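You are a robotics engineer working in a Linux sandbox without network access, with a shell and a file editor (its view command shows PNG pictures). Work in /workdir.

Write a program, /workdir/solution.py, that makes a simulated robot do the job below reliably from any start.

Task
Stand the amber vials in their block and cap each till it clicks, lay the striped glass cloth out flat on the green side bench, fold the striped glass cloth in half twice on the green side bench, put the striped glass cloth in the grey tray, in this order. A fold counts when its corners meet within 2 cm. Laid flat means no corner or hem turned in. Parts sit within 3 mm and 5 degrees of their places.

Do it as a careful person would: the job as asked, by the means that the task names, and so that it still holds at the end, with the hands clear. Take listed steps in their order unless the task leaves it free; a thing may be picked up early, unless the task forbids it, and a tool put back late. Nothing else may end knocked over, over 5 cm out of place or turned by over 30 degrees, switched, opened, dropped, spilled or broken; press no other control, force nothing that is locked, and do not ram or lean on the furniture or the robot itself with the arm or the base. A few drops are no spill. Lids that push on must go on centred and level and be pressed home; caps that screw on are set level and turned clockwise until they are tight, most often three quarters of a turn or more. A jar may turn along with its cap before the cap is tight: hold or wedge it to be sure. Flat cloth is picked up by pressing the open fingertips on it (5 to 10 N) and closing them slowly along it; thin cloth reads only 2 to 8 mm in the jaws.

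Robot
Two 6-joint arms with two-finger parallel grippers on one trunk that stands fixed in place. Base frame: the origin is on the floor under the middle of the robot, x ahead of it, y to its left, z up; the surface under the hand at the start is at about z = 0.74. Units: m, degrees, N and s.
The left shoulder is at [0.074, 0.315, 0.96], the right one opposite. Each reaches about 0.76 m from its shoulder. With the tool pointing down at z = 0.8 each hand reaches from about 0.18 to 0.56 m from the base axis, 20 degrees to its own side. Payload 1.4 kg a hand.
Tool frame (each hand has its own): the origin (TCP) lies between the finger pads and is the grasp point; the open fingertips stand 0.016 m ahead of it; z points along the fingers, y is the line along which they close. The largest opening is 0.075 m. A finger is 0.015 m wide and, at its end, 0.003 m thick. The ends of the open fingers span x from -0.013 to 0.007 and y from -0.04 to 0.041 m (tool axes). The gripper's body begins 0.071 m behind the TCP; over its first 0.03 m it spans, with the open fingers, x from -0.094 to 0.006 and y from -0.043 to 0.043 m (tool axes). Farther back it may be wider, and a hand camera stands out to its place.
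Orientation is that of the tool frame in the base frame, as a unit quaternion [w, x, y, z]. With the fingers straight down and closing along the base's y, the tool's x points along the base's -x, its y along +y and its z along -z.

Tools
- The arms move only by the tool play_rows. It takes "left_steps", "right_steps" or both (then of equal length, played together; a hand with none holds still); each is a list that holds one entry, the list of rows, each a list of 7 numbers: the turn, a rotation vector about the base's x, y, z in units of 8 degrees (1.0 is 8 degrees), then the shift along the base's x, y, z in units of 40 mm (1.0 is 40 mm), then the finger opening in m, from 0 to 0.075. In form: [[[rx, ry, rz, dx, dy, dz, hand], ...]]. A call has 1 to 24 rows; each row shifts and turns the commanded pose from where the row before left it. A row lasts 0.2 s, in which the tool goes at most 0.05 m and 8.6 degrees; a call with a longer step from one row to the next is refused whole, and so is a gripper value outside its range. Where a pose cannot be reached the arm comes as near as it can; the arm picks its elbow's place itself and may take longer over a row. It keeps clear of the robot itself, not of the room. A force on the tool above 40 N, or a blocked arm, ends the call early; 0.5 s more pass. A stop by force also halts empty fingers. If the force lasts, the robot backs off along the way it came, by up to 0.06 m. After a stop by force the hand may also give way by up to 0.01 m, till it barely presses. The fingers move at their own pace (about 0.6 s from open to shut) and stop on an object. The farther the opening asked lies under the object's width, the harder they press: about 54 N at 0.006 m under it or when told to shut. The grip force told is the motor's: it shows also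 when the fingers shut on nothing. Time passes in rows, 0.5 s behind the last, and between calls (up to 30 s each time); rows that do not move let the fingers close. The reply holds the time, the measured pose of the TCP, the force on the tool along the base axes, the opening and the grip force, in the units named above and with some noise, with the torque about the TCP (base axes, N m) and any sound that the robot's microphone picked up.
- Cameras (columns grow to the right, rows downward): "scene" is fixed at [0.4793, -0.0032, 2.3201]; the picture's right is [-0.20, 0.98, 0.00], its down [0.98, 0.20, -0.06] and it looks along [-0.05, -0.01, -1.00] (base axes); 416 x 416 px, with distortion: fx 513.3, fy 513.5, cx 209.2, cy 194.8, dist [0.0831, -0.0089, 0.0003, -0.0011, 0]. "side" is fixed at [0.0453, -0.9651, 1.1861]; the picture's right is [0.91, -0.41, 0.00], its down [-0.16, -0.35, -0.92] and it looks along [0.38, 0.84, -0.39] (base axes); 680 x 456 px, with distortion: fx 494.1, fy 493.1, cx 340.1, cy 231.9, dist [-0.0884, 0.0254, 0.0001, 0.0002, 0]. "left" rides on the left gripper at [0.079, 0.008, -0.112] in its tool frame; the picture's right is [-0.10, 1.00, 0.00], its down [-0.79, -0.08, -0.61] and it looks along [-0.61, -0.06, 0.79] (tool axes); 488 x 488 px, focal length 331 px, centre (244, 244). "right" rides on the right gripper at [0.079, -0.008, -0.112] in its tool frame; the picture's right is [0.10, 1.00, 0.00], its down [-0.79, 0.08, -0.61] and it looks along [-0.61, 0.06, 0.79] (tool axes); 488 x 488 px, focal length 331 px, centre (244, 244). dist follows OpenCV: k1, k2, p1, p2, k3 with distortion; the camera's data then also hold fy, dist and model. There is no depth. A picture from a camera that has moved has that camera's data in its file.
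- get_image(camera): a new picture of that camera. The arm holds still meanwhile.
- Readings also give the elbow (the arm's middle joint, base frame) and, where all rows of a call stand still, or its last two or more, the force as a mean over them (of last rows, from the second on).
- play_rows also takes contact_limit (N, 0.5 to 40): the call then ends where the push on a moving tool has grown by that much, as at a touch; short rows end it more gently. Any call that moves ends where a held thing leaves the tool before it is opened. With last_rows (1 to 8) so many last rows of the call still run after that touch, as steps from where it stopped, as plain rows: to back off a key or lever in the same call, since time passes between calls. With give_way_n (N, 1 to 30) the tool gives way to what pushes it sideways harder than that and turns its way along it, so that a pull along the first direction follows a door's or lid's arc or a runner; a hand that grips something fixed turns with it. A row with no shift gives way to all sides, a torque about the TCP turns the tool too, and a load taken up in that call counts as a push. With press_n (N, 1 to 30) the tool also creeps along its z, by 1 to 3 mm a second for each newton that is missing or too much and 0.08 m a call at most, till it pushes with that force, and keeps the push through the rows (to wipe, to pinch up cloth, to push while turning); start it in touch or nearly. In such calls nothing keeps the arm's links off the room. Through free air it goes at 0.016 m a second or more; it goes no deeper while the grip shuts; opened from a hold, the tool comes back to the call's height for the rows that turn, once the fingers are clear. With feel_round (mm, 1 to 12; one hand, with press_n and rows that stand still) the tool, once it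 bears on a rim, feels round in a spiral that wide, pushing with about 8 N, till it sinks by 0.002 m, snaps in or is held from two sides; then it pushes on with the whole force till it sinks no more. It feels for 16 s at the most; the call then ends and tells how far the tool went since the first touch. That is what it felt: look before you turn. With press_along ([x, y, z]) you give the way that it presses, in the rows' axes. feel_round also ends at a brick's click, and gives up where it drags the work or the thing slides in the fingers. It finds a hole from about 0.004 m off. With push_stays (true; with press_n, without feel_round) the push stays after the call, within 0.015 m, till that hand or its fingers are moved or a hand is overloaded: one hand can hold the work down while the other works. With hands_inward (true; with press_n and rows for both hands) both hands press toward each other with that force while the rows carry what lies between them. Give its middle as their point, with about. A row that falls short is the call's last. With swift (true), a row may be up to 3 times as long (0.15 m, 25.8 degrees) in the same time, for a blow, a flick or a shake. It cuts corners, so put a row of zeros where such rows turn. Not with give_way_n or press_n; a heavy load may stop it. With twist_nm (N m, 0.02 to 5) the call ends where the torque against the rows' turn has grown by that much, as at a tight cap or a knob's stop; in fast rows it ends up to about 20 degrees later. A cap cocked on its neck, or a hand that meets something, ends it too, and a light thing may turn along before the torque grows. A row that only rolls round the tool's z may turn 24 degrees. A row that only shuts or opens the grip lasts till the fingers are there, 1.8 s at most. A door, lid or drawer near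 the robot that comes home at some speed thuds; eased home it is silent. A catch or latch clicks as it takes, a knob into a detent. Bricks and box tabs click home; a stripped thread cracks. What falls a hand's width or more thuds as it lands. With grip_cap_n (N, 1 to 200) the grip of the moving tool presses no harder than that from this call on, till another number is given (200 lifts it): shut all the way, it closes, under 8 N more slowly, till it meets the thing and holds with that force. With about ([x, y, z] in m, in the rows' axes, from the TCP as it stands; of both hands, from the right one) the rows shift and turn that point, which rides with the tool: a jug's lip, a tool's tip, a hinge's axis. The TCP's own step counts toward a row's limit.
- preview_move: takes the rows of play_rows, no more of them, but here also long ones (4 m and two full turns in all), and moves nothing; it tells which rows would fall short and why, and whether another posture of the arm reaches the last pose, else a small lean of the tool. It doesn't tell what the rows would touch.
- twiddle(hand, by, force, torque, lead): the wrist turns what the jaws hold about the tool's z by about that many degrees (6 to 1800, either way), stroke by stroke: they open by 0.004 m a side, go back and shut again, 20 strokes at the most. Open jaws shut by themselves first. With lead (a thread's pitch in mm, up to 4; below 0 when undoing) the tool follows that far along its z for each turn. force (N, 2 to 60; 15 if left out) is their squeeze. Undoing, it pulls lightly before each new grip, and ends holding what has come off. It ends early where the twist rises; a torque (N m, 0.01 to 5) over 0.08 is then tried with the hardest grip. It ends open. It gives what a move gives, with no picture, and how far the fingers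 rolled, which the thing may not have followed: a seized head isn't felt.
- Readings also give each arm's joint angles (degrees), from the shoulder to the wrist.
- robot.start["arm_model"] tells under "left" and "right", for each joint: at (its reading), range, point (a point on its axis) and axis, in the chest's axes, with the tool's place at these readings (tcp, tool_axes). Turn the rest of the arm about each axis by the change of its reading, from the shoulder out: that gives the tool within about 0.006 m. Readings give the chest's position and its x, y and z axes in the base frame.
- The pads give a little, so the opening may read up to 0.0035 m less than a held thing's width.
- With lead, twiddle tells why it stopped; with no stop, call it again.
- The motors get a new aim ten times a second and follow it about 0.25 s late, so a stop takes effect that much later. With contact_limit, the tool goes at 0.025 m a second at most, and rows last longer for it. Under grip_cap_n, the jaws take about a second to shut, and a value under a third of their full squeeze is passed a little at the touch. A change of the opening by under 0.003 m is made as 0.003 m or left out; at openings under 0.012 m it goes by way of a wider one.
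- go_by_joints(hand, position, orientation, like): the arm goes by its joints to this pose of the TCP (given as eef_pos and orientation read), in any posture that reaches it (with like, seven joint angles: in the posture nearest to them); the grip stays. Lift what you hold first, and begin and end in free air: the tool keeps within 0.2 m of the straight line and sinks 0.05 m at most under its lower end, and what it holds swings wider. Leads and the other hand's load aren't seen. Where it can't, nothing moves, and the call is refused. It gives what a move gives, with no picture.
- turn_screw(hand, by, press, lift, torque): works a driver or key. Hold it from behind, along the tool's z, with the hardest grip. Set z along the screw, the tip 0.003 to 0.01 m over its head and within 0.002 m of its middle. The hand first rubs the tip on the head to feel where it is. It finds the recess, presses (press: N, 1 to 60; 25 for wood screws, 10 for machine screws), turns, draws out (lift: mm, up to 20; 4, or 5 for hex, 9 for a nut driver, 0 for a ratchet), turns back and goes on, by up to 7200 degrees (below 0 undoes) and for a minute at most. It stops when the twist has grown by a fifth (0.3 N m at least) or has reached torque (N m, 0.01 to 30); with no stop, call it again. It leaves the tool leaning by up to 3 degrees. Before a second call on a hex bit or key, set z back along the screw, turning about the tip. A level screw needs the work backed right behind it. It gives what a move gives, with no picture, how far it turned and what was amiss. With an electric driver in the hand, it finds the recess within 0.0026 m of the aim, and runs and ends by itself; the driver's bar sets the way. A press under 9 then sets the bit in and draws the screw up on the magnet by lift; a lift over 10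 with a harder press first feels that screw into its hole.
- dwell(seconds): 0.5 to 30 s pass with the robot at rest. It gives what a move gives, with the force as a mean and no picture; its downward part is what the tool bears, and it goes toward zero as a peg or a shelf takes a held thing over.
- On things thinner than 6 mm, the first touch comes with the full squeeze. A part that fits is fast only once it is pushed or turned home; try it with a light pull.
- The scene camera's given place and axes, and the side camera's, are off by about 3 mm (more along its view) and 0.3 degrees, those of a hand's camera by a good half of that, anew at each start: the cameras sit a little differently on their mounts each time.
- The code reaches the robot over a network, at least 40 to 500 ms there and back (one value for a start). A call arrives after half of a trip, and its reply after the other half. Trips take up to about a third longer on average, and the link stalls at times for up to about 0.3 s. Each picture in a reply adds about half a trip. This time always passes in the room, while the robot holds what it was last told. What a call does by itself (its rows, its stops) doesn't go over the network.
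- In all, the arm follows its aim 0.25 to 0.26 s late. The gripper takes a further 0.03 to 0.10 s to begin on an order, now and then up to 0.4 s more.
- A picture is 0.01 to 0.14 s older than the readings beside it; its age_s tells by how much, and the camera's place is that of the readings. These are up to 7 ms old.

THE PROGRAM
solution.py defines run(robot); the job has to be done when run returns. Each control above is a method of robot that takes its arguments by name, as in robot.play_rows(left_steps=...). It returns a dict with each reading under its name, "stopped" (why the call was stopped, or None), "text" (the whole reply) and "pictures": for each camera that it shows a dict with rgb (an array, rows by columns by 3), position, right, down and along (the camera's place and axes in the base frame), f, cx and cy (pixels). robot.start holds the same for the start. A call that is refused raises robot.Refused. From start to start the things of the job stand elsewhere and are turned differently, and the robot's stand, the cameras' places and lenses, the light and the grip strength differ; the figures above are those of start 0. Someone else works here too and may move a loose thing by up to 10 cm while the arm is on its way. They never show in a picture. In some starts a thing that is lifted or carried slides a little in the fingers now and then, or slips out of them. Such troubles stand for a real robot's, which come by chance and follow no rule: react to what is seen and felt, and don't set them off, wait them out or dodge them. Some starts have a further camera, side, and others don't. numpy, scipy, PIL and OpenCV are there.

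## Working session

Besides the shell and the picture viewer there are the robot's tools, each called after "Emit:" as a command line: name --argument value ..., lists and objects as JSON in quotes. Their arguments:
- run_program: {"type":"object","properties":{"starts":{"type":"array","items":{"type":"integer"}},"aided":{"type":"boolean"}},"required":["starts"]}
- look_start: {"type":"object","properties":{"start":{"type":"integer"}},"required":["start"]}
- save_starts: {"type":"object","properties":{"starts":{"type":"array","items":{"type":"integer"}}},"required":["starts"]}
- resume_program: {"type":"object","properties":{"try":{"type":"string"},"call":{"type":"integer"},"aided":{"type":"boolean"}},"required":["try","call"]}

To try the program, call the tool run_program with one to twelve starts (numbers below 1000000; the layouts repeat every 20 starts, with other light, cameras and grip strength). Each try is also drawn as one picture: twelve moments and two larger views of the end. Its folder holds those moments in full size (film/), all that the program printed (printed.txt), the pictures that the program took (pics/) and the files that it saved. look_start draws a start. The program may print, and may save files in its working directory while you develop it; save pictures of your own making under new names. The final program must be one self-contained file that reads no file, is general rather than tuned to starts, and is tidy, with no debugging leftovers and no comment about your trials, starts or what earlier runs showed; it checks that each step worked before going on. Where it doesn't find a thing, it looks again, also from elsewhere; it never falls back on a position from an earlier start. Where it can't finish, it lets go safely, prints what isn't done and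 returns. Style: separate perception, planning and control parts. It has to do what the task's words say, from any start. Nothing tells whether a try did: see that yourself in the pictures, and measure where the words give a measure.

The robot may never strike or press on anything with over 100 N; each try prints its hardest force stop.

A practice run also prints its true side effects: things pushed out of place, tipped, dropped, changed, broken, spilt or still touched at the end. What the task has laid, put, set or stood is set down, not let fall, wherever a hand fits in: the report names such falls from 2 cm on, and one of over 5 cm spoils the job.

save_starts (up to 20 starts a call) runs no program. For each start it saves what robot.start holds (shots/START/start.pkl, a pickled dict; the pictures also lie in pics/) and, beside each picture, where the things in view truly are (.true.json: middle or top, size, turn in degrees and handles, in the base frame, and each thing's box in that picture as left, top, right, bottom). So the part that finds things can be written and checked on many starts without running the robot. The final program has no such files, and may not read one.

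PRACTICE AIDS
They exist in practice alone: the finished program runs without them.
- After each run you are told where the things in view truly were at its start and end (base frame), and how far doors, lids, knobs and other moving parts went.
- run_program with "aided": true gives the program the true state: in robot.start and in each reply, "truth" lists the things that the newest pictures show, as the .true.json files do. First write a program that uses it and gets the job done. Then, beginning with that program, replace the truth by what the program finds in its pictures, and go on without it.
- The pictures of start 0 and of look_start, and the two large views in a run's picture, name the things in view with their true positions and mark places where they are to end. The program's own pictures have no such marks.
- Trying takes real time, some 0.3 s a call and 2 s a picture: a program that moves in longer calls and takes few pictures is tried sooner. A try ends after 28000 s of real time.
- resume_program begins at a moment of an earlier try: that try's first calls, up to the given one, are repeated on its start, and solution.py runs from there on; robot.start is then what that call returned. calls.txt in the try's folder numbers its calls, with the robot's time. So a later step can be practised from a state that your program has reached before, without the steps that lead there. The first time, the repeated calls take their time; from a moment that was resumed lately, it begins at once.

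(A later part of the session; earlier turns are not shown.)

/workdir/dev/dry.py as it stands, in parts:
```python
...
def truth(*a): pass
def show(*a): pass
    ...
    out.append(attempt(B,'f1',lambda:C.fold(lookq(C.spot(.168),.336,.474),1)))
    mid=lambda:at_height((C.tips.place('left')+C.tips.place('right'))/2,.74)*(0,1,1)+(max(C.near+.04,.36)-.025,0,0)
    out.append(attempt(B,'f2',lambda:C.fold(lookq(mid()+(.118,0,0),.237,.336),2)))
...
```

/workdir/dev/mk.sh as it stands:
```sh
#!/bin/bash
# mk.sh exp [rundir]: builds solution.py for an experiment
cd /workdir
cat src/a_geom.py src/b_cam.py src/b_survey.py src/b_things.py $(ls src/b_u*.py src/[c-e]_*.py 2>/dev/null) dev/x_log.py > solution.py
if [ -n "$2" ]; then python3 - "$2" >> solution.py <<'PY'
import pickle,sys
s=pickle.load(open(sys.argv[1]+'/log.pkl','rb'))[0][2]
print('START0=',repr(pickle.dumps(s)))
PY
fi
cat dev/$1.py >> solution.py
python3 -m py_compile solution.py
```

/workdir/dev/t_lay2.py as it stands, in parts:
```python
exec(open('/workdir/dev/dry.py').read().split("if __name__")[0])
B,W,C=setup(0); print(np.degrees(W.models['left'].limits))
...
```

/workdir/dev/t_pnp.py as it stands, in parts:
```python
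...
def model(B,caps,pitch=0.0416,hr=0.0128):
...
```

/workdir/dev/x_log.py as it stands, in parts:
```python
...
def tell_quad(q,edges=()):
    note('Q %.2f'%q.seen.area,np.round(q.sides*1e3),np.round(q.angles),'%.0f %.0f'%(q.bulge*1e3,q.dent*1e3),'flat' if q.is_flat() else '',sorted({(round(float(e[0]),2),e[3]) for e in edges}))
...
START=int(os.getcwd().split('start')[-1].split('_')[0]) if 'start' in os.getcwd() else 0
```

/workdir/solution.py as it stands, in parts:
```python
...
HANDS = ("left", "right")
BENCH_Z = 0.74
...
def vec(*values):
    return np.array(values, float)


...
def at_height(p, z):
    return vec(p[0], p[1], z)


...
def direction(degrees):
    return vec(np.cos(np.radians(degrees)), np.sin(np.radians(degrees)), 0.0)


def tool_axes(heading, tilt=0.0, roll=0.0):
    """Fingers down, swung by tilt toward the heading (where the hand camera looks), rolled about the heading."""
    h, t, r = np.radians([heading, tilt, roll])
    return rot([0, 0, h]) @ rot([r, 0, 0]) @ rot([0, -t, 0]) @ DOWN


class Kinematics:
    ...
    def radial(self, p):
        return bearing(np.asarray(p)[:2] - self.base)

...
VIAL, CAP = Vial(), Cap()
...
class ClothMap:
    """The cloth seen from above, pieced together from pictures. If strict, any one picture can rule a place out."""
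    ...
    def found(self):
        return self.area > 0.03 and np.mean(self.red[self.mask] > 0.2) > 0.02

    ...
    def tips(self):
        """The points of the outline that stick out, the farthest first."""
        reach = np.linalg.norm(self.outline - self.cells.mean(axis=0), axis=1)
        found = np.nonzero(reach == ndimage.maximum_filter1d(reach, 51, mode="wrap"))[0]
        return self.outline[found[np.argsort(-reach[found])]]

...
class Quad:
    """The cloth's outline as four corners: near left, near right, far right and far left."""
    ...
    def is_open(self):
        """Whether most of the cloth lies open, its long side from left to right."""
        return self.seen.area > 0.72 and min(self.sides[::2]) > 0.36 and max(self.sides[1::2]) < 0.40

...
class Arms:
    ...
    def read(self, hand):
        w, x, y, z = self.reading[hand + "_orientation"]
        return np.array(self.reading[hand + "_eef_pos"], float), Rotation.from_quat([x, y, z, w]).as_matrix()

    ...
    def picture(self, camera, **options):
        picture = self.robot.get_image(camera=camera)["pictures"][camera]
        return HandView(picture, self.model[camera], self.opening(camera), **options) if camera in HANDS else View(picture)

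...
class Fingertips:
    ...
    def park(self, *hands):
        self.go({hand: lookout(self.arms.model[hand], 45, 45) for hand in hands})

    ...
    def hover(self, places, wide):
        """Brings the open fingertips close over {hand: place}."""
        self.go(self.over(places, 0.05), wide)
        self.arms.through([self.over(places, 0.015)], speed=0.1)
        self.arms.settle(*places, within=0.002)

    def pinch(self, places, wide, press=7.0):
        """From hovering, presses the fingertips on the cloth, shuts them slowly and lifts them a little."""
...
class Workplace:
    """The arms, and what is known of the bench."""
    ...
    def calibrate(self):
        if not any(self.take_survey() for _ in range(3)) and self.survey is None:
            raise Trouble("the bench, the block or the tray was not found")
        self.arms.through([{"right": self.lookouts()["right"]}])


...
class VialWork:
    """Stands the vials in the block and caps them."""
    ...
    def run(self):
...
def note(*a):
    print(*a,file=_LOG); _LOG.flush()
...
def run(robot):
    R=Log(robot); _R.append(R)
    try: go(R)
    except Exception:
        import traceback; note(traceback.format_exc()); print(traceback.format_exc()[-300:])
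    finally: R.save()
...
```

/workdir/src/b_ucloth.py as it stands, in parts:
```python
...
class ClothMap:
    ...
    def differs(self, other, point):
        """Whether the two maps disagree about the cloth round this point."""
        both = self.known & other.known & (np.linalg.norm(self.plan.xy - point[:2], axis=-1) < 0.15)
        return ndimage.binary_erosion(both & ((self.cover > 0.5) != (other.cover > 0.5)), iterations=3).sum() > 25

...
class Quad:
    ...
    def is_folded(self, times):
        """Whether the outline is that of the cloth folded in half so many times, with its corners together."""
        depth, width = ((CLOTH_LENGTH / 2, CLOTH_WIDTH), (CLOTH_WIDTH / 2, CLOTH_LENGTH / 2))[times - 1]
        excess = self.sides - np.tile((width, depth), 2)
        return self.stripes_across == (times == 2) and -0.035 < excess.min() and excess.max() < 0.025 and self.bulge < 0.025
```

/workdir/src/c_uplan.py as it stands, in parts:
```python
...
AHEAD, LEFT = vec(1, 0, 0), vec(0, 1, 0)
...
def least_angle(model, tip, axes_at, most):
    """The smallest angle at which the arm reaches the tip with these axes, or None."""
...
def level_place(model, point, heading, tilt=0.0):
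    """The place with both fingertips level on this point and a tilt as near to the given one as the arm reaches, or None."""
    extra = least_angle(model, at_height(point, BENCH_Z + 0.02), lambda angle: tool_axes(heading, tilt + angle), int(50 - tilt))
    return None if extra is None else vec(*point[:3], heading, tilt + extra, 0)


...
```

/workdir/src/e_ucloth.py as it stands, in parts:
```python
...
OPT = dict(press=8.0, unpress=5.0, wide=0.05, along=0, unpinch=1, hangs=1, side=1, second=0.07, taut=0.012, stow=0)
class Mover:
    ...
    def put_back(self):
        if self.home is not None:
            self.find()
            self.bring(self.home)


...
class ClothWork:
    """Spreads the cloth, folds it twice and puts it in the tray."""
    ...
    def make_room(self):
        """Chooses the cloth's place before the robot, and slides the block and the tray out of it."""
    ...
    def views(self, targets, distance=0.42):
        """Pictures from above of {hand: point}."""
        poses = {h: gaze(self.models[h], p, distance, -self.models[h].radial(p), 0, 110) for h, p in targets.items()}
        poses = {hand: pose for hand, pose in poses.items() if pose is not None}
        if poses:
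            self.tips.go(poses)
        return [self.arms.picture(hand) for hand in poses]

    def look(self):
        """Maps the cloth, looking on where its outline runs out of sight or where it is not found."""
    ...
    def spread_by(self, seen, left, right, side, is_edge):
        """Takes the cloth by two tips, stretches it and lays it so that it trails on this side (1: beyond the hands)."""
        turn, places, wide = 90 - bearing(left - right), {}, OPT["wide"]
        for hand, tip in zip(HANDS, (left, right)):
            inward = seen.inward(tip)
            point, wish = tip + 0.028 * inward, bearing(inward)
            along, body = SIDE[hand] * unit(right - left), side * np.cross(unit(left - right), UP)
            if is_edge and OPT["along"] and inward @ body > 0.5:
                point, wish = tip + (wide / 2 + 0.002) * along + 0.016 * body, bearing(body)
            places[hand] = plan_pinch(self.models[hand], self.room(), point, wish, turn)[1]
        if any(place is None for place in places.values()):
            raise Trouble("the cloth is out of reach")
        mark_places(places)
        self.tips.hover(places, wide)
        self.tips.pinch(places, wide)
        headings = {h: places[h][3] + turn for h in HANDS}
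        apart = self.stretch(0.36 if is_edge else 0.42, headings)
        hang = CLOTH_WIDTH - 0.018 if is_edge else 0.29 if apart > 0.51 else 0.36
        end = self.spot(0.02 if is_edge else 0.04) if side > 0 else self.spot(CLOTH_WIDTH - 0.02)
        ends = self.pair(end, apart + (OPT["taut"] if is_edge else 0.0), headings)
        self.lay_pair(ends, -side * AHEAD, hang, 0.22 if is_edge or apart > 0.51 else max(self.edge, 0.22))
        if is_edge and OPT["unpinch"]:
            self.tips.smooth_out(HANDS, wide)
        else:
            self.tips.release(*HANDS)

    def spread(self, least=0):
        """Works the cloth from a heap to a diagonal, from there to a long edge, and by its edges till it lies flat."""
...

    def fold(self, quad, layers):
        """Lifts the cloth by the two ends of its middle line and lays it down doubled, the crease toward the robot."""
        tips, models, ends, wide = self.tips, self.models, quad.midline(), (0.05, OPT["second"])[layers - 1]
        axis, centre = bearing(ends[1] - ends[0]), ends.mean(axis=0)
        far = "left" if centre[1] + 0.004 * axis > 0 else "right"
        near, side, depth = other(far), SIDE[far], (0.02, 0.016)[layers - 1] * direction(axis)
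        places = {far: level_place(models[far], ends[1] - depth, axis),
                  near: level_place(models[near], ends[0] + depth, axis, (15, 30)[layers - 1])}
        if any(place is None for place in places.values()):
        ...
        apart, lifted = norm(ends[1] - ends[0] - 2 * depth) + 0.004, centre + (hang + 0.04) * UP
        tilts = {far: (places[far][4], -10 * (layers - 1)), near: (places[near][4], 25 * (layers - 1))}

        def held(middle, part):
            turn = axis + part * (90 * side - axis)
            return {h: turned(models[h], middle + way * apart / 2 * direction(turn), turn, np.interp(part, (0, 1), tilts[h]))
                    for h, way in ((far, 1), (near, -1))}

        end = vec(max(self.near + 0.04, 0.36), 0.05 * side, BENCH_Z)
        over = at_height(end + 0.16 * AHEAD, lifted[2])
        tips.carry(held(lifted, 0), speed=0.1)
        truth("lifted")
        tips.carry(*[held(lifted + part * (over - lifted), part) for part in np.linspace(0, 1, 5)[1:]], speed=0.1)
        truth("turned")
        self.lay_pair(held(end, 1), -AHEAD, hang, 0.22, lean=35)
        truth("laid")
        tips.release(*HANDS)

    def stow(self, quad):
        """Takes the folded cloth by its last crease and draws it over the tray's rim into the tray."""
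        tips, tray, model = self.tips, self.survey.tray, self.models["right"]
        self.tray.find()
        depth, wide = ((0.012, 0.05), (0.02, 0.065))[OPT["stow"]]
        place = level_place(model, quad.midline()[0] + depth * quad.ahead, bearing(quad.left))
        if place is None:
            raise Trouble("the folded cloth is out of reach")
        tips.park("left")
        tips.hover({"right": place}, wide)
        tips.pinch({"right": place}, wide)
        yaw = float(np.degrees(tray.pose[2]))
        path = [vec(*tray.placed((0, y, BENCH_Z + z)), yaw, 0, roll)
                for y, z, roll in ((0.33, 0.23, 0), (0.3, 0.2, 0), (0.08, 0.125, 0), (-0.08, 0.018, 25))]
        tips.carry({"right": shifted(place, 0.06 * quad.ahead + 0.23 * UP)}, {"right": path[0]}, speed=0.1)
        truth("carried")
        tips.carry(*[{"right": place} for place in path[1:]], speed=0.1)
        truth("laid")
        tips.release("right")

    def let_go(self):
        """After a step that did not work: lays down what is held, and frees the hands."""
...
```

```bash
cd /workdir; python3 - <<'E'
s=open('src/c_uplan.py').read()
s=s.replace("""    extra = least_angle(model, at_height(point, BENCH_Z + 0.02), lambda angle: tool_axes(heading, tilt + angle), int(50 - tilt))
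""","""    beyond = at_height(point + 0.012 * direction(model.radial(point)), BENCH_Z + 0.02)
    extra = least_angle(model, beyond, lambda angle: tool_axes(heading, tilt + angle), int(50 - tilt))
""")
open('src/c_uplan.py','w').write(s)
s=open('src/e_ucloth.py').read()
s=s.replace("end = vec(max(self.near + 0.04, 0.36), 0.05 * side, BENCH_Z)","end = vec(max(self.near + 0.04, 0.37), 0.05 * side, BENCH_Z)")
s=s.replace("hang, 0.22, lean=35)","hang, 0.22, lean=OPT['lean'])").replace("stow=0)","stow=0, lean=30)")
s=s.replace("""        tips.pinch(places, wide)
        if layers > 1""","""        self.confirm(quad.seen, places)
        tips.pinch(places, wide)
        if layers > 1""")
s=s.replace("""        tips.hover({"right": place}, wide)
""","""        tips.hover({"right": place}, wide)
        self.confirm(quad.seen, {"right": place})
""")
s=s.replace("""    def fold(self, quad, layers):""","""    def confirm(self, seen, places):
        \"\"\"Checks from close by that the flat cloth still lies where it was seen.\"\"\"
        now = ClothMap([self.arms.picture(hand) for hand in places], self.survey)
        note("  differs", [now.differs(seen, place) for place in places.values()])

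    def fold(self, quad, layers):""")
open('src/e_ucloth.py','w').write(s)
s=open('dev/dry.py').read()
s=s.replace("max(C.near+.04,.36)","max(C.near+.04,.37)")
open('dev/dry.py','w').write(s)
E
cat > dev/e14.py <<'E'
RNG=np.random.default_rng(START)
class Late(Exception): pass
def now(): return _R[0].log[-1][2].get('t') or [l[2]['t'] for l in _R[0].log if l[2].get('t') is not None][-1]
def vary(tag):
    if now()>T0[0]+620: raise Late()
    OPT.update(along=int(RNG.integers(2)),unpinch=int(RNG.random()<.65),wide=float(RNG.choice([.04,.05])),taut=float(RNG.choice([.0,.012,.024])))
    if tag=='pair': OPT.update(side=int(RNG.choice([1,1,-1])),wide=.05)
    note('V',tag,{k:OPT[k] for k in ('along','unpinch','wide','side','taut')})
T0=[0]
def go(R):
    import traceback
    W=Workplace(R); W.calibrate()
    try:
        V=VialWork(W); V.run(); note('VIALS',V.filled[VIAL],V.filled[CAP],V.unclicked,now())
    except Exception: note(traceback.format_exc())
    k=START%12; OPT.update(hangs=1+k%2,second=(.06,.07)[k//2%2],stow=k//4%2,lean=(30,15)[k//3%2]); note(OPT)
    T0[0]=now(); C=ClothWork(W)
    try: C.make_room()
    except Trouble as e: note('TROUBLE room',e)
    note('ROOM',C.near,C.middle,W.survey.tray.pose,W.survey.block.pose,now())
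    try: q=C.spread(3)
    except (Late,Trouble):
        q=Quad(C.look())
        if not q.is_open(): return
    for layers in (1,2):
        for attempt in range(3):
            try:
                note('FOLD',layers); C.fold(q,layers); ok=True
            except Trouble as e: note('TROUBLE',e); C.let_go(); ok=False
            q=Quad(C.look()); tell_quad(q); note('  folded',q.is_folded(layers))
            if ok or not (q.is_open() if layers==1 else q.is_folded(1)): break
    for attempt in range(2):
        try:
            note('STOW'); C.stow(q); break
        except Trouble as e: note('TROUBLE',e); C.let_go(); q=Quad(C.look())
    def tray_look():
        c=at_height(W.survey.tray.pose,BENCH_Z); views=C.views({'right':c})+C.views({'right':c+.08*AHEAD})
        m=ClothMap(views,W.survey,in_tray=True); show(m,'tray',views)
        if m.found(): tell_quad(Quad(m))
    tray_look()
    try: C.tray.put_back(); C.tips.park('right'); C.block.put_back()
    except Trouble as e: note('TROUBLE back',e)
    tray_look(); C.tips.park(*HANDS); truth('end')
E
(python3 dev/dry.py 0 3 & python3 dev/dry.py 10 8; wait) | tr -d '\n' | sed 's/ *|/|/g'; echo; dev/mk.sh e14; grep -n "START=" solution.py
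```

```text
0 mid -0.05  room 16s g311 t267 l5| hang 39s g212 t175@hang190/trai166:13/14 l74| hang 38s g144 t188@hang190/trai166:13/14 l82| diag 42s g170 t264 l62| diag 41s g191 t237 l34| edge 42s g166 t266 l69| edge 40s g190 t215 l27| f1 39s g35hc@fold310:11/12 t214 l49| f2 38s g15hh@fold296:0/3 t215 l39| stow 34s g120 t223 l39| back 11s g534 t413 l20 10 mid 0.12  room 18s g311 t267 l36| hang 38s g82 t183@hang190/trai166:13/14 l92| hang 39s g213 t162@hang190/trai166:13/14 l69| diag 42s g171 t227 l65| diag 42s g214 t215 l36| edge 42s g170 t225 l70| edge 40s g213 t196@spre240/lay_216:7/8 l32| f1 40s g15cc@fold294:8/11 t211 l49| f2 38s g15hh@fold296:0/3 t213 l39| stow 34s g119 t202@look138/view133:8/16 l39| back 14s g424 t320 l36 3 mid -0.05  room 20s g96 t267 l5| hang 39s g145 t188@hang190/trai166:13/14 l82| hang 39s g213 t176@hang190/trai166:13/14 l74| diag 42s g170 t268 l62| diag 41s g212 t237 l35| edge 41s g168 t265 l69| edge 39s g183 t215 l28| f1 39s g34hc@fold310:11/12 t214 l49| f2 38s g14hh@fold296:0/3 t215 l39| stow 34s g119 t224 l39| back 11s g534 t414 l17 8 mid 0.05  room 18s g311 t267 l6| hang 39s g213 t164@hang190/trai166:13/14 l73| hang 38s g138 t175@hang190/trai166:13/14 l81| diag 42s g168 t267 l62| diag 42s g211 t237 l35| edge 42s g167 t266 l66| edge 40s g184 t214 l27| f1 39s g33ch@fold310:11/12 t214 l49| f2 38s g15hh@fold312:2/16 t215 l39| stow 34s g120 t224 l39| back 14s g394 t413 l23 
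2247:START=int(os.getcwd().split('start')[-1].split('_')[0]) if 'start' in os.getcwd() else 0
```

Emit:
run_program --starts '[120,123,125,127,128,129,130,133,134,136,138,139]' --aided true

```text
start 120: the program ran to its end; ended at 698 s after 514 calls; force stops 0; side effects: none; picture: runs/020_start120/film.png
truly, at the start (base frame, m): amber vial middle [0.515, 0.42, 0.766], turned 52.0 degrees; amber vial middle [0.289, 0.198, 0.766], turned 8.0 degrees; amber vial middle [0.665, 0.475, 0.766], turned -99.0 degrees; amber vial middle [0.597, 0.507, 0.766], turned 42.0 degrees; white snap cap middle [0.367, 0.4, 0.746], turned 42.0 degrees; white snap cap middle [0.497, 0.167, 0.746], turned -69.0 degrees; white snap cap middle [0.316, 0.267, 0.746], turned 51.0 degrees; white snap cap middle [0.392, 0.197, 0.746], turned -103.0 degrees; striped glass cloth middle [0.489, -0.044, 0.763], its own corners [[0.587, -0.025, 0.741], [0.57, -0.131, 0.741], [0.483, -0.042, 0.785], [0.416, 0.075, 0.742]], 23% lying open; green side bench top [0.542, 0.01, 0.74], turned -90.0 degrees; grey tray top [0.472, -0.409, 0.744], turned -94.0 degrees; long vial block middle [0.442, 0.38, 0.751], turned -90.0 degrees
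truly, at the end (base frame, m): amber vial middle [0.442, 0.359, 0.772], turned 57.0 degrees; amber vial middle [0.441, 0.317, 0.772], turned 31.0 degrees; amber vial middle [0.442, 0.444, 0.772], turned -76.0 degrees; amber vial middle [0.441, 0.401, 0.772], turned 61.0 degrees; white snap cap middle [0.442, 0.359, 0.795], turned 24.0 degrees; white snap cap middle [0.442, 0.444, 0.795], turned -52.0 degrees; white snap cap middle [0.441, 0.317, 0.795], turned 59.0 degrees; white snap cap middle [0.441, 0.401, 0.795], turned -84.0 degrees; striped glass cloth middle [0.472, -0.325, 0.755], its own corners [[0.475, -0.3, 0.764], [0.483, -0.294, 0.771], [0.414, -0.178, 0.744], [0.464, -0.301, 0.747]], 30% lying open; green side bench top [0.542, 0.01, 0.74], turned -90.0 degrees; grey tray top [0.469, -0.419, 0.744], turned -94.0 degrees; long vial block middle [0.441, 0.38, 0.751], turned -90.0 degrees; grey tray middle [0.469, -0.419, 0.755], turned -94.0 degrees

start 123: the program ran to its end; ended at 967 s after 616 calls; force stops 0; side effects: none; picture: runs/020_start123/film.png
truly, at the start (base frame, m): amber vial middle [0.589, 0.37, 0.766], turned -1.0 degrees; amber vial middle [0.299, 0.215, 0.766], turned -170.0 degrees; amber vial middle [0.594, 0.02, 0.766], turned -37.0 degrees; amber vial middle [0.457, 0.054, 0.766], turned -140.0 degrees; white snap cap middle [0.333, 0.09, 0.746], turned -95.0 degrees; white snap cap middle [0.347, 0.157, 0.746], turned 167.0 degrees; white snap cap middle [0.52, 0.288, 0.746], turned -81.0 degrees; white snap cap middle [0.371, 0.25, 0.746], turned 100.0 degrees; striped glass cloth middle [0.508, -0.197, 0.761], its own corners [[0.609, -0.224, 0.741], [0.53, -0.302, 0.758], [0.479,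 -0.16, 0.791], [0.506, -0.051, 0.746]], 24% lying open; green side bench top [0.542, -0.19, 0.74], turned -90.0 degrees; grey tray top [0.476, -0.535, 0.744], turned -71.0 degrees; long vial block middle [0.442, 0.18, 0.751], turned -90.0 degrees
truly, at the end (base frame, m): amber vial middle [0.439, 0.258, 0.772], turned -149.0 degrees; amber vial middle [0.442, 0.384, 0.772], turned 25.0 degrees; amber vial middle [0.441, 0.301, 0.772], turned -60.0 degrees; white snap cap middle [0.441, 0.342, 0.795], turned -58.0 degrees; white snap cap middle [0.441, 0.301, 0.795], turned -128.0 degrees; white snap cap middle [0.442, 0.384, 0.795], turned -81.0 degrees; white snap cap middle [0.439, 0.258, 0.795], turned 108.0 degrees; striped glass cloth middle [0.516, 0.009, 0.753], its own corners [[0.552, 0.229, 0.741], [0.464, 0.045, 0.771], [0.395, -0.203, 0.741], [0.429, -0.121, 0.744]], 34% lying open; green side bench top [0.542, -0.19, 0.74], turned -90.0 degrees; grey tray top [0.476, -0.535, 0.744], turned -71.0 degrees; long vial block middle [0.441, 0.321, 0.751], turned -91.0 degrees; grey tray middle [0.476, -0.535, 0.755], turned -71.0 degrees

start 125: the program ran to its end; ended at 1016 s after 621 calls; force stops 0; side effects: none; picture: runs/020_start125/film.png
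truly, at the start (base frame, m): amber vial middle [0.258, 0.205, 0.766], turned -9.0 degrees; amber vial middle [0.273, 0.491, 0.766], turned -31.0 degrees; amber vial middle [0.413, 0.296, 0.766], turned -133.0 degrees; amber vial middle [0.57, 0.171, 0.766], turned 60.0 degrees; white snap cap middle [0.489, 0.101, 0.746], turned 49.0 degrees; white snap cap middle [0.411, 0.352, 0.746], turned 86.0 degrees; white snap cap middle [0.316, 0.122, 0.746], turned 114.0 degrees; white snap cap middle [0.25, 0.27, 0.746], turned -152.0 degrees; striped glass cloth middle [0.382, -0.09, 0.762], its own corners [[0.491, -0.076, 0.741], [0.468, -0.182, 0.741], [0.373, -0.079, 0.777], [0.285, 0.022, 0.741]], 28% lying open; grey tray top [0.391, -0.409, 0.744], turned -105.0 degrees; long vial block middle [0.342, 0.28, 0.751], turned -90.0 degrees; grey tray middle [0.391, -0.409, 0.755], turned -105.0 degrees
truly, at the end (base frame, m): amber vial middle [0.337, 0.219, 0.772], turned 14.0 degrees; white snap cap middle [0.34, 0.345, 0.795], turned 112.0 degrees; white snap cap middle [0.34, 0.301, 0.795], turned 75.0 degrees; white snap cap middle [0.338, 0.26, 0.795], turned 147.0 degrees; white snap cap middle [0.337, 0.219, 0.795], turned -156.0 degrees; striped glass cloth middle [0.533, -0.06, 0.747], its own corners [[0.601, -0.333, 0.753], [0.32, -0.191, 0.767], [0.571, 0.019, 0.747], [0.617, 0.056, 0.748]], 69% lying open; green side bench top [0.442, -0.09, 0.74], turned -90.0 degrees; grey tray top [0.442, -0.532, 0.744], turned -91.0 degrees; long vial block middle [0.339, 0.281, 0.751], turned -91.0 degrees; grey tray middle [0.442, -0.532, 0.755], turned -91.0 degrees

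start 127: the program ran to its end; ended at 954 s after 575 calls; force stops 0; side effects: none; picture: runs/020_start127/film.png
truly, at the start (base frame, m): amber vial middle [0.541, 0.066, 0.766], turned -22.0 degrees; amber vial middle [0.47, 0.073, 0.766], turned -141.0 degrees; amber vial middle [0.579, 0.162, 0.766], turned -103.0 degrees; amber vial middle [0.532, 0.317, 0.766], turned 67.0 degrees; white snap cap middle [0.303, 0.295, 0.746], turned -77.0 degrees; white snap cap middle [0.304, 0.354, 0.746], turned 104.0 degrees; white snap cap middle [0.507, 0.418, 0.746], turned -124.0 degrees; white snap cap middle [0.314, 0.163, 0.746], turned -4.0 degrees; striped glass cloth middle [0.376, -0.227, 0.762], its own corners [[0.482, -0.216, 0.741], [0.461, -0.315, 0.747], [0.358, -0.245, 0.778], [0.328, -0.105, 0.741]], 24% lying open; green side bench top [0.492, -0.14, 0.74], turned -90.0 degrees; grey tray top [0.432, -0.514, 0.744], turned -74.0 degrees; long vial block middle [0.392, 0.23, 0.751], turned -90.0 degrees; grey tray middle [0.432, -0.514, 0.755], turned -74.0 degrees
truly, at the end (base frame, m): amber vial middle [0.392, 0.258, 0.772], turned -113.0 degrees; white snap cap middle [0.392, 0.258, 0.795], turned -77.0 degrees; white snap cap middle [0.394, 0.3, 0.795], turned 80.0 degrees; white snap cap middle [0.395, 0.384, 0.795], turned -101.0 degrees; white snap cap middle [0.394, 0.342, 0.795], turned 63.0 degrees; striped glass cloth middle [0.419, -0.04, 0.745], its own corners [[0.456, -0.312, 0.742], [0.392, -0.145, 0.741], [0.377, 0.061, 0.741], [0.612, 0.087, 0.76]], 71% lying open; green side bench top [0.492, -0.14, 0.74], turned -90.0 degrees; grey tray top [0.451, -0.514, 0.744], turned -89.0 degrees; long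 vial block middle [0.394, 0.321, 0.751], turned -91.0 degrees; grey tray middle [0.451, -0.514, 0.755], turned -89.0 degrees

start 128: the program ran to its end; ended at 1314 s after 762 calls; force stops 0; side effects: none; picture: runs/020_start128/film.png
truly, at the start (base frame, m): amber vial middle [0.352, 0.773, 0.766], turned 168.0 degrees; amber vial middle [0.424, 0.754, 0.766], turned 126.0 degrees; amber vial middle [0.639, 0.532, 0.766], turned -143.0 degrees; amber vial middle [0.301, 0.307, 0.766], turned -81.0 degrees; white snap cap middle [0.403, 0.313, 0.746], turned -37.0 degrees; white snap cap middle [0.514, 0.544, 0.746], turned 130.0 degrees; white snap cap middle [0.313, 0.543, 0.746], turned 125.0 degrees; white snap cap middle [0.49, 0.682, 0.746], turned 89.0 degrees; striped glass cloth middle [0.458, 0.165, 0.761], its own corners [[0.574, 0.171, 0.741], [0.547, 0.069, 0.747], [0.44, 0.181, 0.794], [0.399, 0.3, 0.741]], 26% lying open; green side bench top [0.492, 0.16, 0.74], turned -90.0 degrees; grey tray top [0.455, -0.147, 0.744], turned -90.0 degrees; long vial block middle [0.392, 0.53, 0.751], turned -90.0 degrees; grey tray middle [0.455, -0.147, 0.755], turned -90.0 degrees
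truly, at the end (base frame, m): amber vial middle [0.391, 0.593, 0.772], turned -125.0 degrees; white snap cap middle [0.392, 0.468, 0.795], turned -90.0 degrees; white snap cap middle [0.393, 0.551, 0.795], turned 63.0 degrees; white snap cap middle [0.393, 0.509, 0.795], turned 41.0 degrees; white snap cap middle [0.391, 0.593, 0.795], turned 38.0 degrees; striped glass cloth middle [0.455, -0.059, 0.756], its own corners [[0.478, -0.04, 0.752], [0.431, 0.091, 0.741], [0.408, -0.02, 0.741], [0.474, -0.039, 0.778]], 27% lying open; green side bench top [0.492, 0.16, 0.74], turned -90.0 degrees; grey tray top [0.456, -0.156, 0.744], turned -91.0 degrees; long vial block middle [0.392, 0.53, 0.751], turned -90.0 degrees

start 129: the program ran to its end; ended at 921 s after 613 calls; force stops 1, the hardest at 40 N; side effects: none; picture: runs/020_start129/film.png
truly, at the start (base frame, m): amber vial middle [0.523, 0.394, 0.766], turned 145.0 degrees; amber vial middle [0.408, 0.372, 0.766], turned 6.0 degrees; amber vial middle [0.633, 0.032, 0.766], turned 15.0 degrees; amber vial middle [0.244, 0.224, 0.766], turned 166.0 degrees; white snap cap middle [0.333, 0.451, 0.746], turned 93.0 degrees; white snap cap middle [0.492, 0.165, 0.746], turned 51.0 degrees; white snap cap middle [0.295, 0.215, 0.746], turned -14.0 degrees; white snap cap middle [0.605, 0.186, 0.746], turned -94.0 degrees; striped glass cloth middle [0.403, -0.215, 0.763], its own corners [[0.511, -0.236, 0.741], [0.452, -0.331, 0.741], [0.393, -0.2, 0.781], [0.354, -0.07, 0.741]], 25% lying open; green side bench top [0.492, -0.14, 0.74], turned -90.0 degrees; grey tray top [0.505, -0.545, 0.744], turned -94.0 degrees; long vial block middle [0.392, 0.23, 0.751], turned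 -90.0 degrees; grey tray middle [0.505, -0.545, 0.755], turned -94.0 degrees
truly, at the end (base frame, m): amber vial middle [0.391, 0.255, 0.772], turned 173.0 degrees; amber vial middle [0.392, 0.212, 0.772], turned 35.0 degrees; amber vial middle [0.392, 0.296, 0.772], turned 82.0 degrees; amber vial middle [0.391, 0.17, 0.772], turned -171.0 degrees; white snap cap middle [0.392, 0.212, 0.795], turned 64.0 degrees; white snap cap middle [0.391, 0.255, 0.795], turned 69.0 degrees; white snap cap middle [0.391, 0.17, 0.795], turned 14.0 degrees; white snap cap middle [0.392, 0.296, 0.795], turned -82.0 degrees; striped glass cloth middle [0.516, -0.457, 0.758], its own corners [[0.552, -0.422, 0.741], [0.473, -0.456, 0.764], [0.432, -0.473, 0.768], [0.661, -0.313, 0.748]], 34% lying open; green side bench top [0.492, -0.14, 0.74], turned -90.0 degrees; grey tray top [0.505, -0.546, 0.744], turned -94.0 degrees; long vial block middle [0.391, 0.234, 0.751], turned -90.0 degrees; grey tray middle [0.505, -0.546, 0.755], turned -94.0 degrees

start 130: the program ran to its end; ended at 737 s after 525 calls; force stops 0; side effects: none; picture: runs/020_start130/film.png
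truly, at the start (base frame, m): amber vial middle [0.547, 0.601, 0.766], turned 95.0 degrees; amber vial middle [0.438, 0.768, 0.766], turned -45.0 degrees; amber vial middle [0.282, 0.803, 0.766], turned 100.0 degrees; amber vial middle [0.566, 0.736, 0.766], turned -168.0 degrees; white snap cap middle [0.317, 0.576, 0.746], turned -165.0 degrees; white snap cap middle [0.291, 0.678, 0.746], turned -72.0 degrees; white snap cap middle [0.506, 0.534, 0.746], turned -97.0 degrees; white snap cap middle [0.394, 0.395, 0.746], turned -45.0 degrees; striped glass cloth middle [0.405, 0.214, 0.762], its own corners [[0.516, 0.213, 0.741], [0.479, 0.123, 0.741], [0.381, 0.224, 0.754], [0.354, 0.362, 0.743]], 25% lying open; green side bench top [0.492, 0.26, 0.74], turned -90.0 degrees; grey tray top [0.52, -0.15, 0.744], turned -116.0 degrees; long vial block middle [0.392, 0.63, 0.751], turned -90.0 degrees; grey tray middle [0.52, -0.15, 0.755], turned -116.0 degrees
truly, at the end (base frame, m): amber vial middle [0.392, 0.567, 0.772], turned 34.0 degrees; white snap cap middle [0.392, 0.608, 0.795], turned 108.0 degrees; white snap cap middle [0.392, 0.65, 0.795], turned -131.0 degrees; white snap cap middle [0.393, 0.693, 0.795], turned -124.0 degrees; white snap cap middle [0.392, 0.567, 0.795], turned -61.0 degrees; striped glass cloth middle [0.431, 0.125, 0.743], its own corners [[0.279, 0.341, 0.757], [0.582, 0.336, 0.741], [0.574, -0.109, 0.741], [0.283, -0.106, 0.753]], 91% lying open; green side bench top [0.492, 0.26, 0.74], turned -90.0 degrees; grey tray top [0.448, -0.304, 0.744], turned -90.0 degrees; long vial block middle [0.392, 0.629, 0.751], turned -90.0 degrees
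             ~~~~~~~~~~~^^^^^^^^^^^^^
  File "solution.py", line 801, in differs
    both = self.known & other.known & (np.linalg.norm(self.plan.xy - point[:2], axis=-1) < 0.15)
           ~~~~~~~~~~~^~~~~~~~~~~~~
ValueError: operands could not be broadcast together with shapes (295,741) (295,742)

start 133: the program ran to its end; ended at 1070 s after 711 calls; force stops 0; side effects: none; picture: runs/020_start133/film.png
truly, at the start (base frame, m): amber vial middle [0.349, -0.102, 0.766], turned 133.0 degrees; amber vial middle [0.43, 0.275, 0.766], turned -140.0 degrees; amber vial middle [0.646, 0.044, 0.766], turned 18.0 degrees; amber vial middle [0.555, 0.194, 0.766], turned 116.0 degrees; white snap cap middle [0.699, 0.242, 0.746], turned 57.0 degrees; white snap cap middle [0.351, -0.012, 0.746], turned 128.0 degrees; white snap cap middle [0.337, 0.348, 0.746], turned -16.0 degrees; white snap cap middle [0.367, 0.141, 0.746], turned -171.0 degrees; striped glass cloth middle [0.476, -0.306, 0.76], its own corners [[0.587, -0.305, 0.741], [0.534, -0.406, 0.741], [0.44, -0.28, 0.787], [0.419, -0.162, 0.746]], 25% lying open; green side bench top [0.592, -0.24, 0.74], turned -90.0 degrees; grey tray top [0.621, -0.606, 0.744], turned -111.0 degrees; long vial block middle [0.492, 0.13, 0.751], turned -90.0 degrees
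truly, at the end (base frame, m): amber vial middle [0.49, 0.3, 0.772], turned 176.0 degrees; amber vial middle [0.49, 0.257, 0.772], turned -117.0 degrees; amber vial middle [0.492, 0.383, 0.772], turned 83.0 degrees; amber vial middle [0.491, 0.342, 0.772], turned 119.0 degrees; white snap cap middle [0.492, 0.383, 0.795], turned 102.0 degrees; white snap cap middle [0.491, 0.342, 0.795], turned 175.0 degrees; white snap cap middle [0.49, 0.257, 0.795], turned -27.0 degrees; white snap cap middle [0.49, 0.3, 0.795], turned -144.0 degrees; striped glass cloth middle [0.373, -0.074, 0.747], its own corners [[0.389, 0.149, 0.747], [0.514, 0.074, 0.741], [0.316, -0.254, 0.777], [0.362, -0.219, 0.741]], 49% lying open; green side bench top [0.592, -0.24, 0.74], turned -90.0 degrees; grey tray top [0.475, -0.601, 0.744], turned -90.0 degrees; long vial block middle [0.491, 0.321, 0.751], turned -91.0 degrees

start 134: the program ran to its end; ended at 961 s after 732 calls; force stops 0; side effects: none; picture: runs/020_start134/film.png
truly, at the start (base frame, m): amber vial middle [0.333, 0.371, 0.766], turned -68.0 degrees; amber vial middle [0.316, 0.428, 0.766], turned -43.0 degrees; amber vial middle [0.563, 0.461, 0.766], turned 88.0 degrees; amber vial middle [0.515, 0.538, 0.766], turned -7.0 degrees; white snap cap middle [0.421, 0.524, 0.746], turned 178.0 degrees; white snap cap middle [0.587, 0.14, 0.746], turned 165.0 degrees; white snap cap middle [0.503, 0.112, 0.746], turned -10.0 degrees; white snap cap middle [0.475, 0.264, 0.746], turned -144.0 degrees; striped glass cloth middle [0.427, -0.049, 0.759], its own corners [[0.542, -0.077, 0.741], [0.486, -0.167, 0.741], [0.415, -0.031, 0.763], [0.374, 0.092, 0.745]], 26% lying open; green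 side bench top [0.492, 0.01, 0.74], turned -90.0 degrees; grey tray top [0.495, -0.328, 0.744], turned -83.0 degrees; long vial block middle [0.392, 0.38, 0.751], turned -90.0 degrees; grey tray middle [0.495, -0.328, 0.755], turned -83.0 degrees
truly, at the end (base frame, m): amber vial middle [0.391, 0.318, 0.772], turned -83.0 degrees; amber vial middle [0.392, 0.359, 0.772], turned -28.0 degrees; white snap cap middle [0.392, 0.359, 0.795], turned 146.0 degrees; white snap cap middle [0.392, 0.443, 0.795], turned -179.0 degrees; white snap cap middle [0.392, 0.401, 0.795], turned -26.0 degrees; white snap cap middle [0.391, 0.318, 0.795], turned -140.0 degrees; striped glass cloth middle [0.422, -0.114, 0.75], its own corners [[0.518, -0.186, 0.742], [0.608, -0.323, 0.748], [0.458, 0.01, 0.741], [0.218, 0.039, 0.77]], 45% lying open; green side bench top [0.492, 0.01, 0.74], turned -90.0 degrees; grey tray top [0.454, -0.485, 0.744], turned -89.0 degrees; long vial block middle [0.392, 0.38, 0.751], turned -90.0 degrees; grey tray middle [0.454, -0.485, 0.755], turned -89.0 degrees

start 136: the program ran to its end; ended at 861 s after 491 calls; force stops 0; side effects: none; picture: runs/020_start136/film.png
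truly, at the start (base frame, m): amber vial middle [0.381, 0.581, 0.766], turned 13.0 degrees; amber vial middle [0.554, 0.512, 0.766], turned 167.0 degrees; amber vial middle [0.365, 0.385, 0.766], turned 48.0 degrees; amber vial middle [0.319, 0.278, 0.766], turned 15.0 degrees; white snap cap middle [0.306, 0.455, 0.746], turned 66.0 degrees; white snap cap middle [0.335, 0.53, 0.746], turned -110.0 degrees; white snap cap middle [0.601, 0.393, 0.746], turned 14.0 degrees; white snap cap middle [0.386, 0.285, 0.746], turned 176.0 degrees; striped glass cloth middle [0.521, 0.083, 0.763], its own corners [[0.627, 0.048, 0.741], [0.546, -0.036, 0.741], [0.489, 0.108, 0.79], [0.51, 0.217, 0.743]], 24% lying open; grey tray top [0.527, -0.203, 0.744], turned -96.0 degrees; long vial block middle [0.442, 0.48, 0.751], turned -90.0 degrees; grey tray middle [0.527, -0.203, 0.755], turned -96.0 degrees
truly, at the end (base frame, m): amber vial middle [0.438, 0.502, 0.772], turned 11.0 degrees; amber vial middle [0.439, 0.544, 0.772], turned 140.0 degrees; amber vial middle [0.439, 0.46, 0.772], turned 74.0 degrees; amber vial middle [0.439, 0.418, 0.772], turned 21.0 degrees; white snap cap middle [0.439, 0.418, 0.795], turned 34.0 degrees; white snap cap middle [0.438, 0.502, 0.795], turned -160.0 degrees; white snap cap middle [0.439, 0.544, 0.795], turned 5.0 degrees; white snap cap middle [0.439, 0.46, 0.795], turned 169.0 degrees; striped glass cloth middle [0.43, -0.042, 0.743], its own corners [[0.268, -0.274, 0.743], [0.584, -0.258, 0.753], [0.584, 0.194, 0.744], [0.295, 0.156, 0.741]], 90% lying open; green side bench top [0.542, 0.11, 0.74], turned -90.0 degrees; grey tray top [0.456, -0.486, 0.744], turned -90.0 degrees; long vial block middle [0.438, 0.481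, 0.751], turned -90.0 degrees
             ~~~~~~~~~~~^^^^^^^^^^^^^
  File "solution.py", line 801, in differs
    both = self.known & other.known & (np.linalg.norm(self.plan.xy - point[:2], axis=-1) < 0.15)
           ~~~~~~~~~~~^~~~~~~~~~~~~
ValueError: operands could not be broadcast together with shapes (294,757) (294,758)

start 138: the program ran to its end; ended at 1073 s after 695 calls; force stops 0; side effects: none; picture: runs/020_start138/film.png
truly, at the start (base frame, m): amber vial middle [0.415, 0.571, 0.766], turned -3.0 degrees; amber vial middle [0.334, 0.459, 0.766], turned 7.0 degrees; amber vial middle [0.418, 0.4, 0.766], turned 104.0 degrees; amber vial middle [0.485, 0.53, 0.766], turned -175.0 degrees; white snap cap middle [0.326, 0.281, 0.746], turned -18.0 degrees; white snap cap middle [0.351, 0.355, 0.746], turned 41.0 degrees; white snap cap middle [0.385, 0.458, 0.746], turned -88.0 degrees; white snap cap middle [0.616, 0.37, 0.746], turned 100.0 degrees; striped glass cloth middle [0.52, 0.01, 0.762], its own corners [[0.621, 0.027, 0.741], [0.6, -0.076, 0.746], [0.477, 0.024, 0.754], [0.429, 0.136, 0.745]], 27% lying open; green side bench top [0.592, 0.01, 0.74], turned -90.0 degrees; grey tray top [0.558, -0.298, 0.744], turned -90.0 degrees; long vial block middle [0.492, 0.38, 0.751], turned -90.0 degrees
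truly, at the end (base frame, m): amber vial middle [0.492, 0.402, 0.772], turned -2.0 degrees; amber vial middle [0.491, 0.318, 0.772], turned -24.0 degrees; amber vial middle [0.492, 0.36, 0.772], turned 127.0 degrees; amber vial middle [0.493, 0.443, 0.772], turned -168.0 degrees; white snap cap middle [0.491, 0.318, 0.795], turned -14.0 degrees; white snap cap middle [0.492, 0.36, 0.795], turned 42.0 degrees; white snap cap middle [0.492, 0.402, 0.795], turned -125.0 degrees; white snap cap middle [0.493, 0.443, 0.795], turned 123.0 degrees; striped glass cloth middle [0.554, -0.076, 0.746], its own corners [[0.602, -0.238, 0.743], [0.545, -0.254, 0.745], [0.35, 0.1, 0.741], [0.63, 0.153, 0.758]], 67% lying open; green side bench top [0.592, 0.01, 0.74], turned -90.0 degrees; grey tray top [0.479, -0.484, 0.744], turned -90.0 degrees; long vial block middle [0.492, 0.38, 0.751], turned -91.0 degrees; grey tray middle [0.479, -0.484, 0.755], turned -90.0 degrees

start 139: the program ran to its end; ended at 816 s after 606 calls; force stops 0; side effects: none; picture: runs/020_start139/film.png
truly, at the start (base frame, m): amber vial middle [0.632, 0.423, 0.766], turned 143.0 degrees; amber vial middle [0.579, 0.15, 0.766], turned 159.0 degrees; amber vial middle [0.501, 0.142, 0.766], turned 86.0 degrees; amber vial middle [0.463, 0.19, 0.766], turned 121.0 degrees; white snap cap middle [0.339, 0.314, 0.746], turned 53.0 degrees; white snap cap middle [0.631, 0.298, 0.746], turned -12.0 degrees; white snap cap middle [0.351, 0.622, 0.746], turned 97.0 degrees; white snap cap middle [0.541, 0.504, 0.746], turned -93.0 degrees; striped glass cloth middle [0.44, 0.0, 0.762], its own corners [[0.555, 0.022, 0.741], [0.534, -0.083, 0.741], [0.411, -0.009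, 0.793], [0.326, 0.11, 0.741]], 27% lying open; green side bench top [0.542, 0.01, 0.74], turned -90.0 degrees; grey tray top [0.558, -0.405, 0.744], turned -81.0 degrees; long vial block middle [0.442, 0.38, 0.751], turned -90.0 degrees
truly, at the end (base frame, m): amber vial middle [0.441, 0.443, 0.772], turned 132.0 degrees; amber vial middle [0.441, 0.401, 0.772], turned 175.0 degrees; amber vial middle [0.44, 0.359, 0.772], turned 145.0 degrees; amber vial middle [0.439, 0.316, 0.772], turned 146.0 degrees; white snap cap middle [0.439, 0.316, 0.795], turned 49.0 degrees; white snap cap middle [0.441, 0.443, 0.795], turned -14.0 degrees; white snap cap middle [0.44, 0.359, 0.795], turned 38.0 degrees; white snap cap middle [0.441, 0.401, 0.795], turned -116.0 degrees; striped glass cloth middle [0.454, -0.385, 0.76], its own corners [[0.43, -0.359, 0.756], [0.484, -0.362, 0.773], [0.481, -0.381, 0.77], [0.51, -0.214, 0.745]], 27% lying open; green side bench top [0.542, 0.01, 0.74], turned -90.0 degrees; grey tray top [0.455, -0.484, 0.744], turned -89.0 degrees; long vial block middle [0.44, 0.38, 0.751], turned -91.0 degrees; grey tray middle [0.455, -0.484, 0.755], turned -89.0 degrees
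```

```bash
cd /workdir; for s in 120 123 125 127 128 129 130 133 134 136 138 139; do echo "== $s $(grep -a -E '^VIALS|^real' runs/020_start$s/note.txt | tr '\n' ' ' | sed 's/{0, 1, 2, 3}/4/g') vialtroubles: $(sed '/^VIALS/q' runs/020_start$s/note.txt | grep -c TROUBLE)"; sed -n '/^VIALS/,$p' runs/020_start$s/note.txt | awk '/^T look/{for(i=1;i<=NF;i++) if($i=="top") printf "[%s]", $(i-1)} /^V /{printf " %s", $2} /^  taut/{printf "(%s)", $3} /^  lay/{printf "%s", ($2<0?"<":">")} /^TROUBLE/{printf " !%s_%s_%s ", $3,$4,$NF} /^FOLD|^STOW/{printf " %s%s", $1,$2} END{print ""}'; done
```

```text
== 120 VIALS 4 4 set() 311.9 real time 1447.2815959453583  vialtroubles: 1
[0.23] hang[0.36] pair(0.403)<[0.43] edge(0.445)<[0.68] edge(0.425)>[0.95] edge(0.419)<[0.83] edge(0.421)>[0.98] FOLD1 !hands_were_can [0.98] FOLD1 !hands_were_can [0.98] FOLD1 !hands_were_can [0.98] FOLD2 !hands_were_can [0.98] STOW
== 123 VIALS 4 4 set() 327.8 real time 2185.8832471370697  vialtroubles: 0
[0.24] hang[0.3] hang[0.29] pair(0.442)<[0.42] pair(0.538)<[0.54] pair(0.513)<[0.51] pair(0.547)>[0.41] pair(0.569)<[0.57] hang[0.34] pair(0.575)<[0.43] pair(0.577)<[0.42] pair(0.577)<[0.41] pair(0.578)<[0.39] hang[0.34][0.34]
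== 125 VIALS 4 4 set() 362.8 real time 2052.238336086273  vialtroubles: 0
[0.28] pair !hands_were_can [0.28] pair !hands_were_can [0.28] pair !hands_were_can [0.28] hang !hands_were_can [0.28] hang[0.3] hang[0.34] pair(0.450)>[0.35] edge(0.361)<[0.49] pair(0.466)<[0.51] hang[0.27] pair(0.437)<[0.42] edge(0.446)>[0.64] edge(0.462)<[0.67] edge(0.471)<[0.65] edge(0.430)> !hands_were_one [0.69][0.69]
== 127 VIALS 4 4 set() 315.5 real time 1926.0962481498718  vialtroubles: 0
[0.24] hang[0.33] pair(0.501)<[0.48] pair(0.500)<[0.48] pair(0.507)<[0.53] pair(0.541)<[0.56] pair(0.542)>[0.58] edge(0.419)<[0.86] edge(0.383)>[0.68] edge(0.299)<[0.71] edge(0.376)>[0.68] hang[0.29] pair(0.367)<[0.71][0.71]
== 128 VIALS 4 4 set() 475.5 real time 2609.3536944389343  vialtroubles: 0
[0.26] hang[0.46] edge(0.450)>[0.57] edge(0.429)<[0.95] edge(0.403)>[0.91] edge(0.430)<[0.77] edge(0.410)>[0.77] hang[0.38] pair(0.524)<[0.52] pair(0.544)<[0.56] edge(0.463)>[0.78] edge(0.402)<[0.86] edge(0.438)>[0.9] edge(0.419)<[0.88] FOLD1 !hands_were_can [0.88] FOLD1 !hands_were_can [0.88] FOLD1 !hands_were_can [0.88] FOLD2 !hands_were_can [0.88] STOW
== 129 VIALS 4 4 set() 330.5 real time 2006.9751236438751  vialtroubles: 2
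[0.25] hang[0.34] hang[0.33] pair(0.408)<[0.4] pair(0.438)<[0.57] pair(0.472)<[0.5] edge(0.336)>[0.68] edge(0.285)<[0.61] edge(0.404)>[0.82] edge(0.336)<[0.73] edge(0.377)>[0.8] FOLD1 !hands_were_can [0.8] FOLD2 !hands_were_can [0.8] STOW
== 130 VIALS 4 4 set() 347.1 real time 1408.3534562587738  vialtroubles: 0
[0.25] hang[0.34] pair(0.417)>[0.41] pair(0.486)>[0.41] edge(0.437)>[0.48] edge(0.425)<[0.89] edge(0.412)>[0.92] edge(0.405)<[0.91] FOLD1 !hands_were_can [0.91] FOLD1 !hands_were_can [0.91] FOLD1 !hands_were_can [0.91] FOLD2 !hands_were_can [0.91] STOW
== 133 VIALS 4 4 set() 412.0 real time 2183.3027210235596  vialtroubles: 1
[0.25] hang[0.31] hang[0.27] pair(0.456)>[0.52] edge(0.427)>[0.59] edge(0.345)<[0.66] edge(0.401)>[0.67] edge(0.351)<[0.67] edge(0.424)>[0.7] hang[0.32] pair(0.451)>[0.31] pair(0.438)>[0.34] pair(0.392)>[0.32] pair(0.419)<[0.44] edge(0.412)<[0.49][0.49]
== 134 VIALS 4 4 set() 314.7 real time 1583.2081413269043  vialtroubles: 0
[0.26] hang[0.36] pair(0.506)<[0.56] pair(0.527)<[0.54] pair(0.532)>[0.54] pair(0.522)<[0.54] hang[0.45] pair !hands_were_can [0.45] pair !hands_were_can [0.45] pair !hands_were_can [0.45] hang !hands_were_can [0.45] hang !hands_were_can [0.45] hang !hands_were_can [0.45] hang !hands_were_can [0.45] hang !hands_were_can [0.45] hang !hands_were_can [0.45] hang !hands_were_can [0.45] hang !hands_were_can [0.45] hang !hands_were_can [0.45] hang !hands_were_can [0.45] hang !hands_were_can [0.45] hang !hands_were_can [0.45] hang !hands_were_can [0.45] hang !hands_were_can [0.45] hang !hands_were_can [0.45][0.45]
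== 136 VIALS 4 4 set() 413.2 real time 1566.4694850444794  vialtroubles: 0
[0.24] hang[0.39] pair(0.413)<[0.42] edge(0.373)>[0.55] edge(0.408)<[0.88] edge(0.395)>[0.8] edge !fingers_did_cloth [0.83] edge(0.414)<[0.9] FOLD1 !hands_were_can [0.9] FOLD1 !hands_were_can [0.9] FOLD1 !hands_were_can [0.9] FOLD2 !hands_were_can [0.9] STOW
== 138 VIALS 4 4 set() 432.6 real time 2217.2431778907776  vialtroubles: 3
[0.27] hang[0.34] pair(0.452)<[0.49] edge(0.405)>[0.69] edge !hands_were_one [0.72] edge(0.411)>[0.73] edge !fingers_did_cloth [0.75] hang[0.34] edge(0.379)<[0.77] edge !fingers_did_cloth [0.77] edge !fingers_did_cloth [0.7] edge(0.329)>[0.61] hang[0.28] pair(0.447)<[0.49] edge(0.408)<[0.58] edge(0.410)>[0.67][0.67]
== 139 VIALS 4 4 set() 351.3 real time 1558.592039823532  vialtroubles: 0
[0.27] hang[0.35] hang[0.3] pair(0.469)<[0.49] edge(0.429)>[0.74] edge !hands_were_one [0.73] edge(0.404)<[0.91] edge(0.425)>[0.83] edge(0.450)<[0.97] FOLD1 !hands_were_can [0.97] FOLD1 !hands_were_can [0.97] FOLD1 !hands_were_can [0.97] FOLD2 !hands_were_can [0.97] STOW !the_tray_moved 
```

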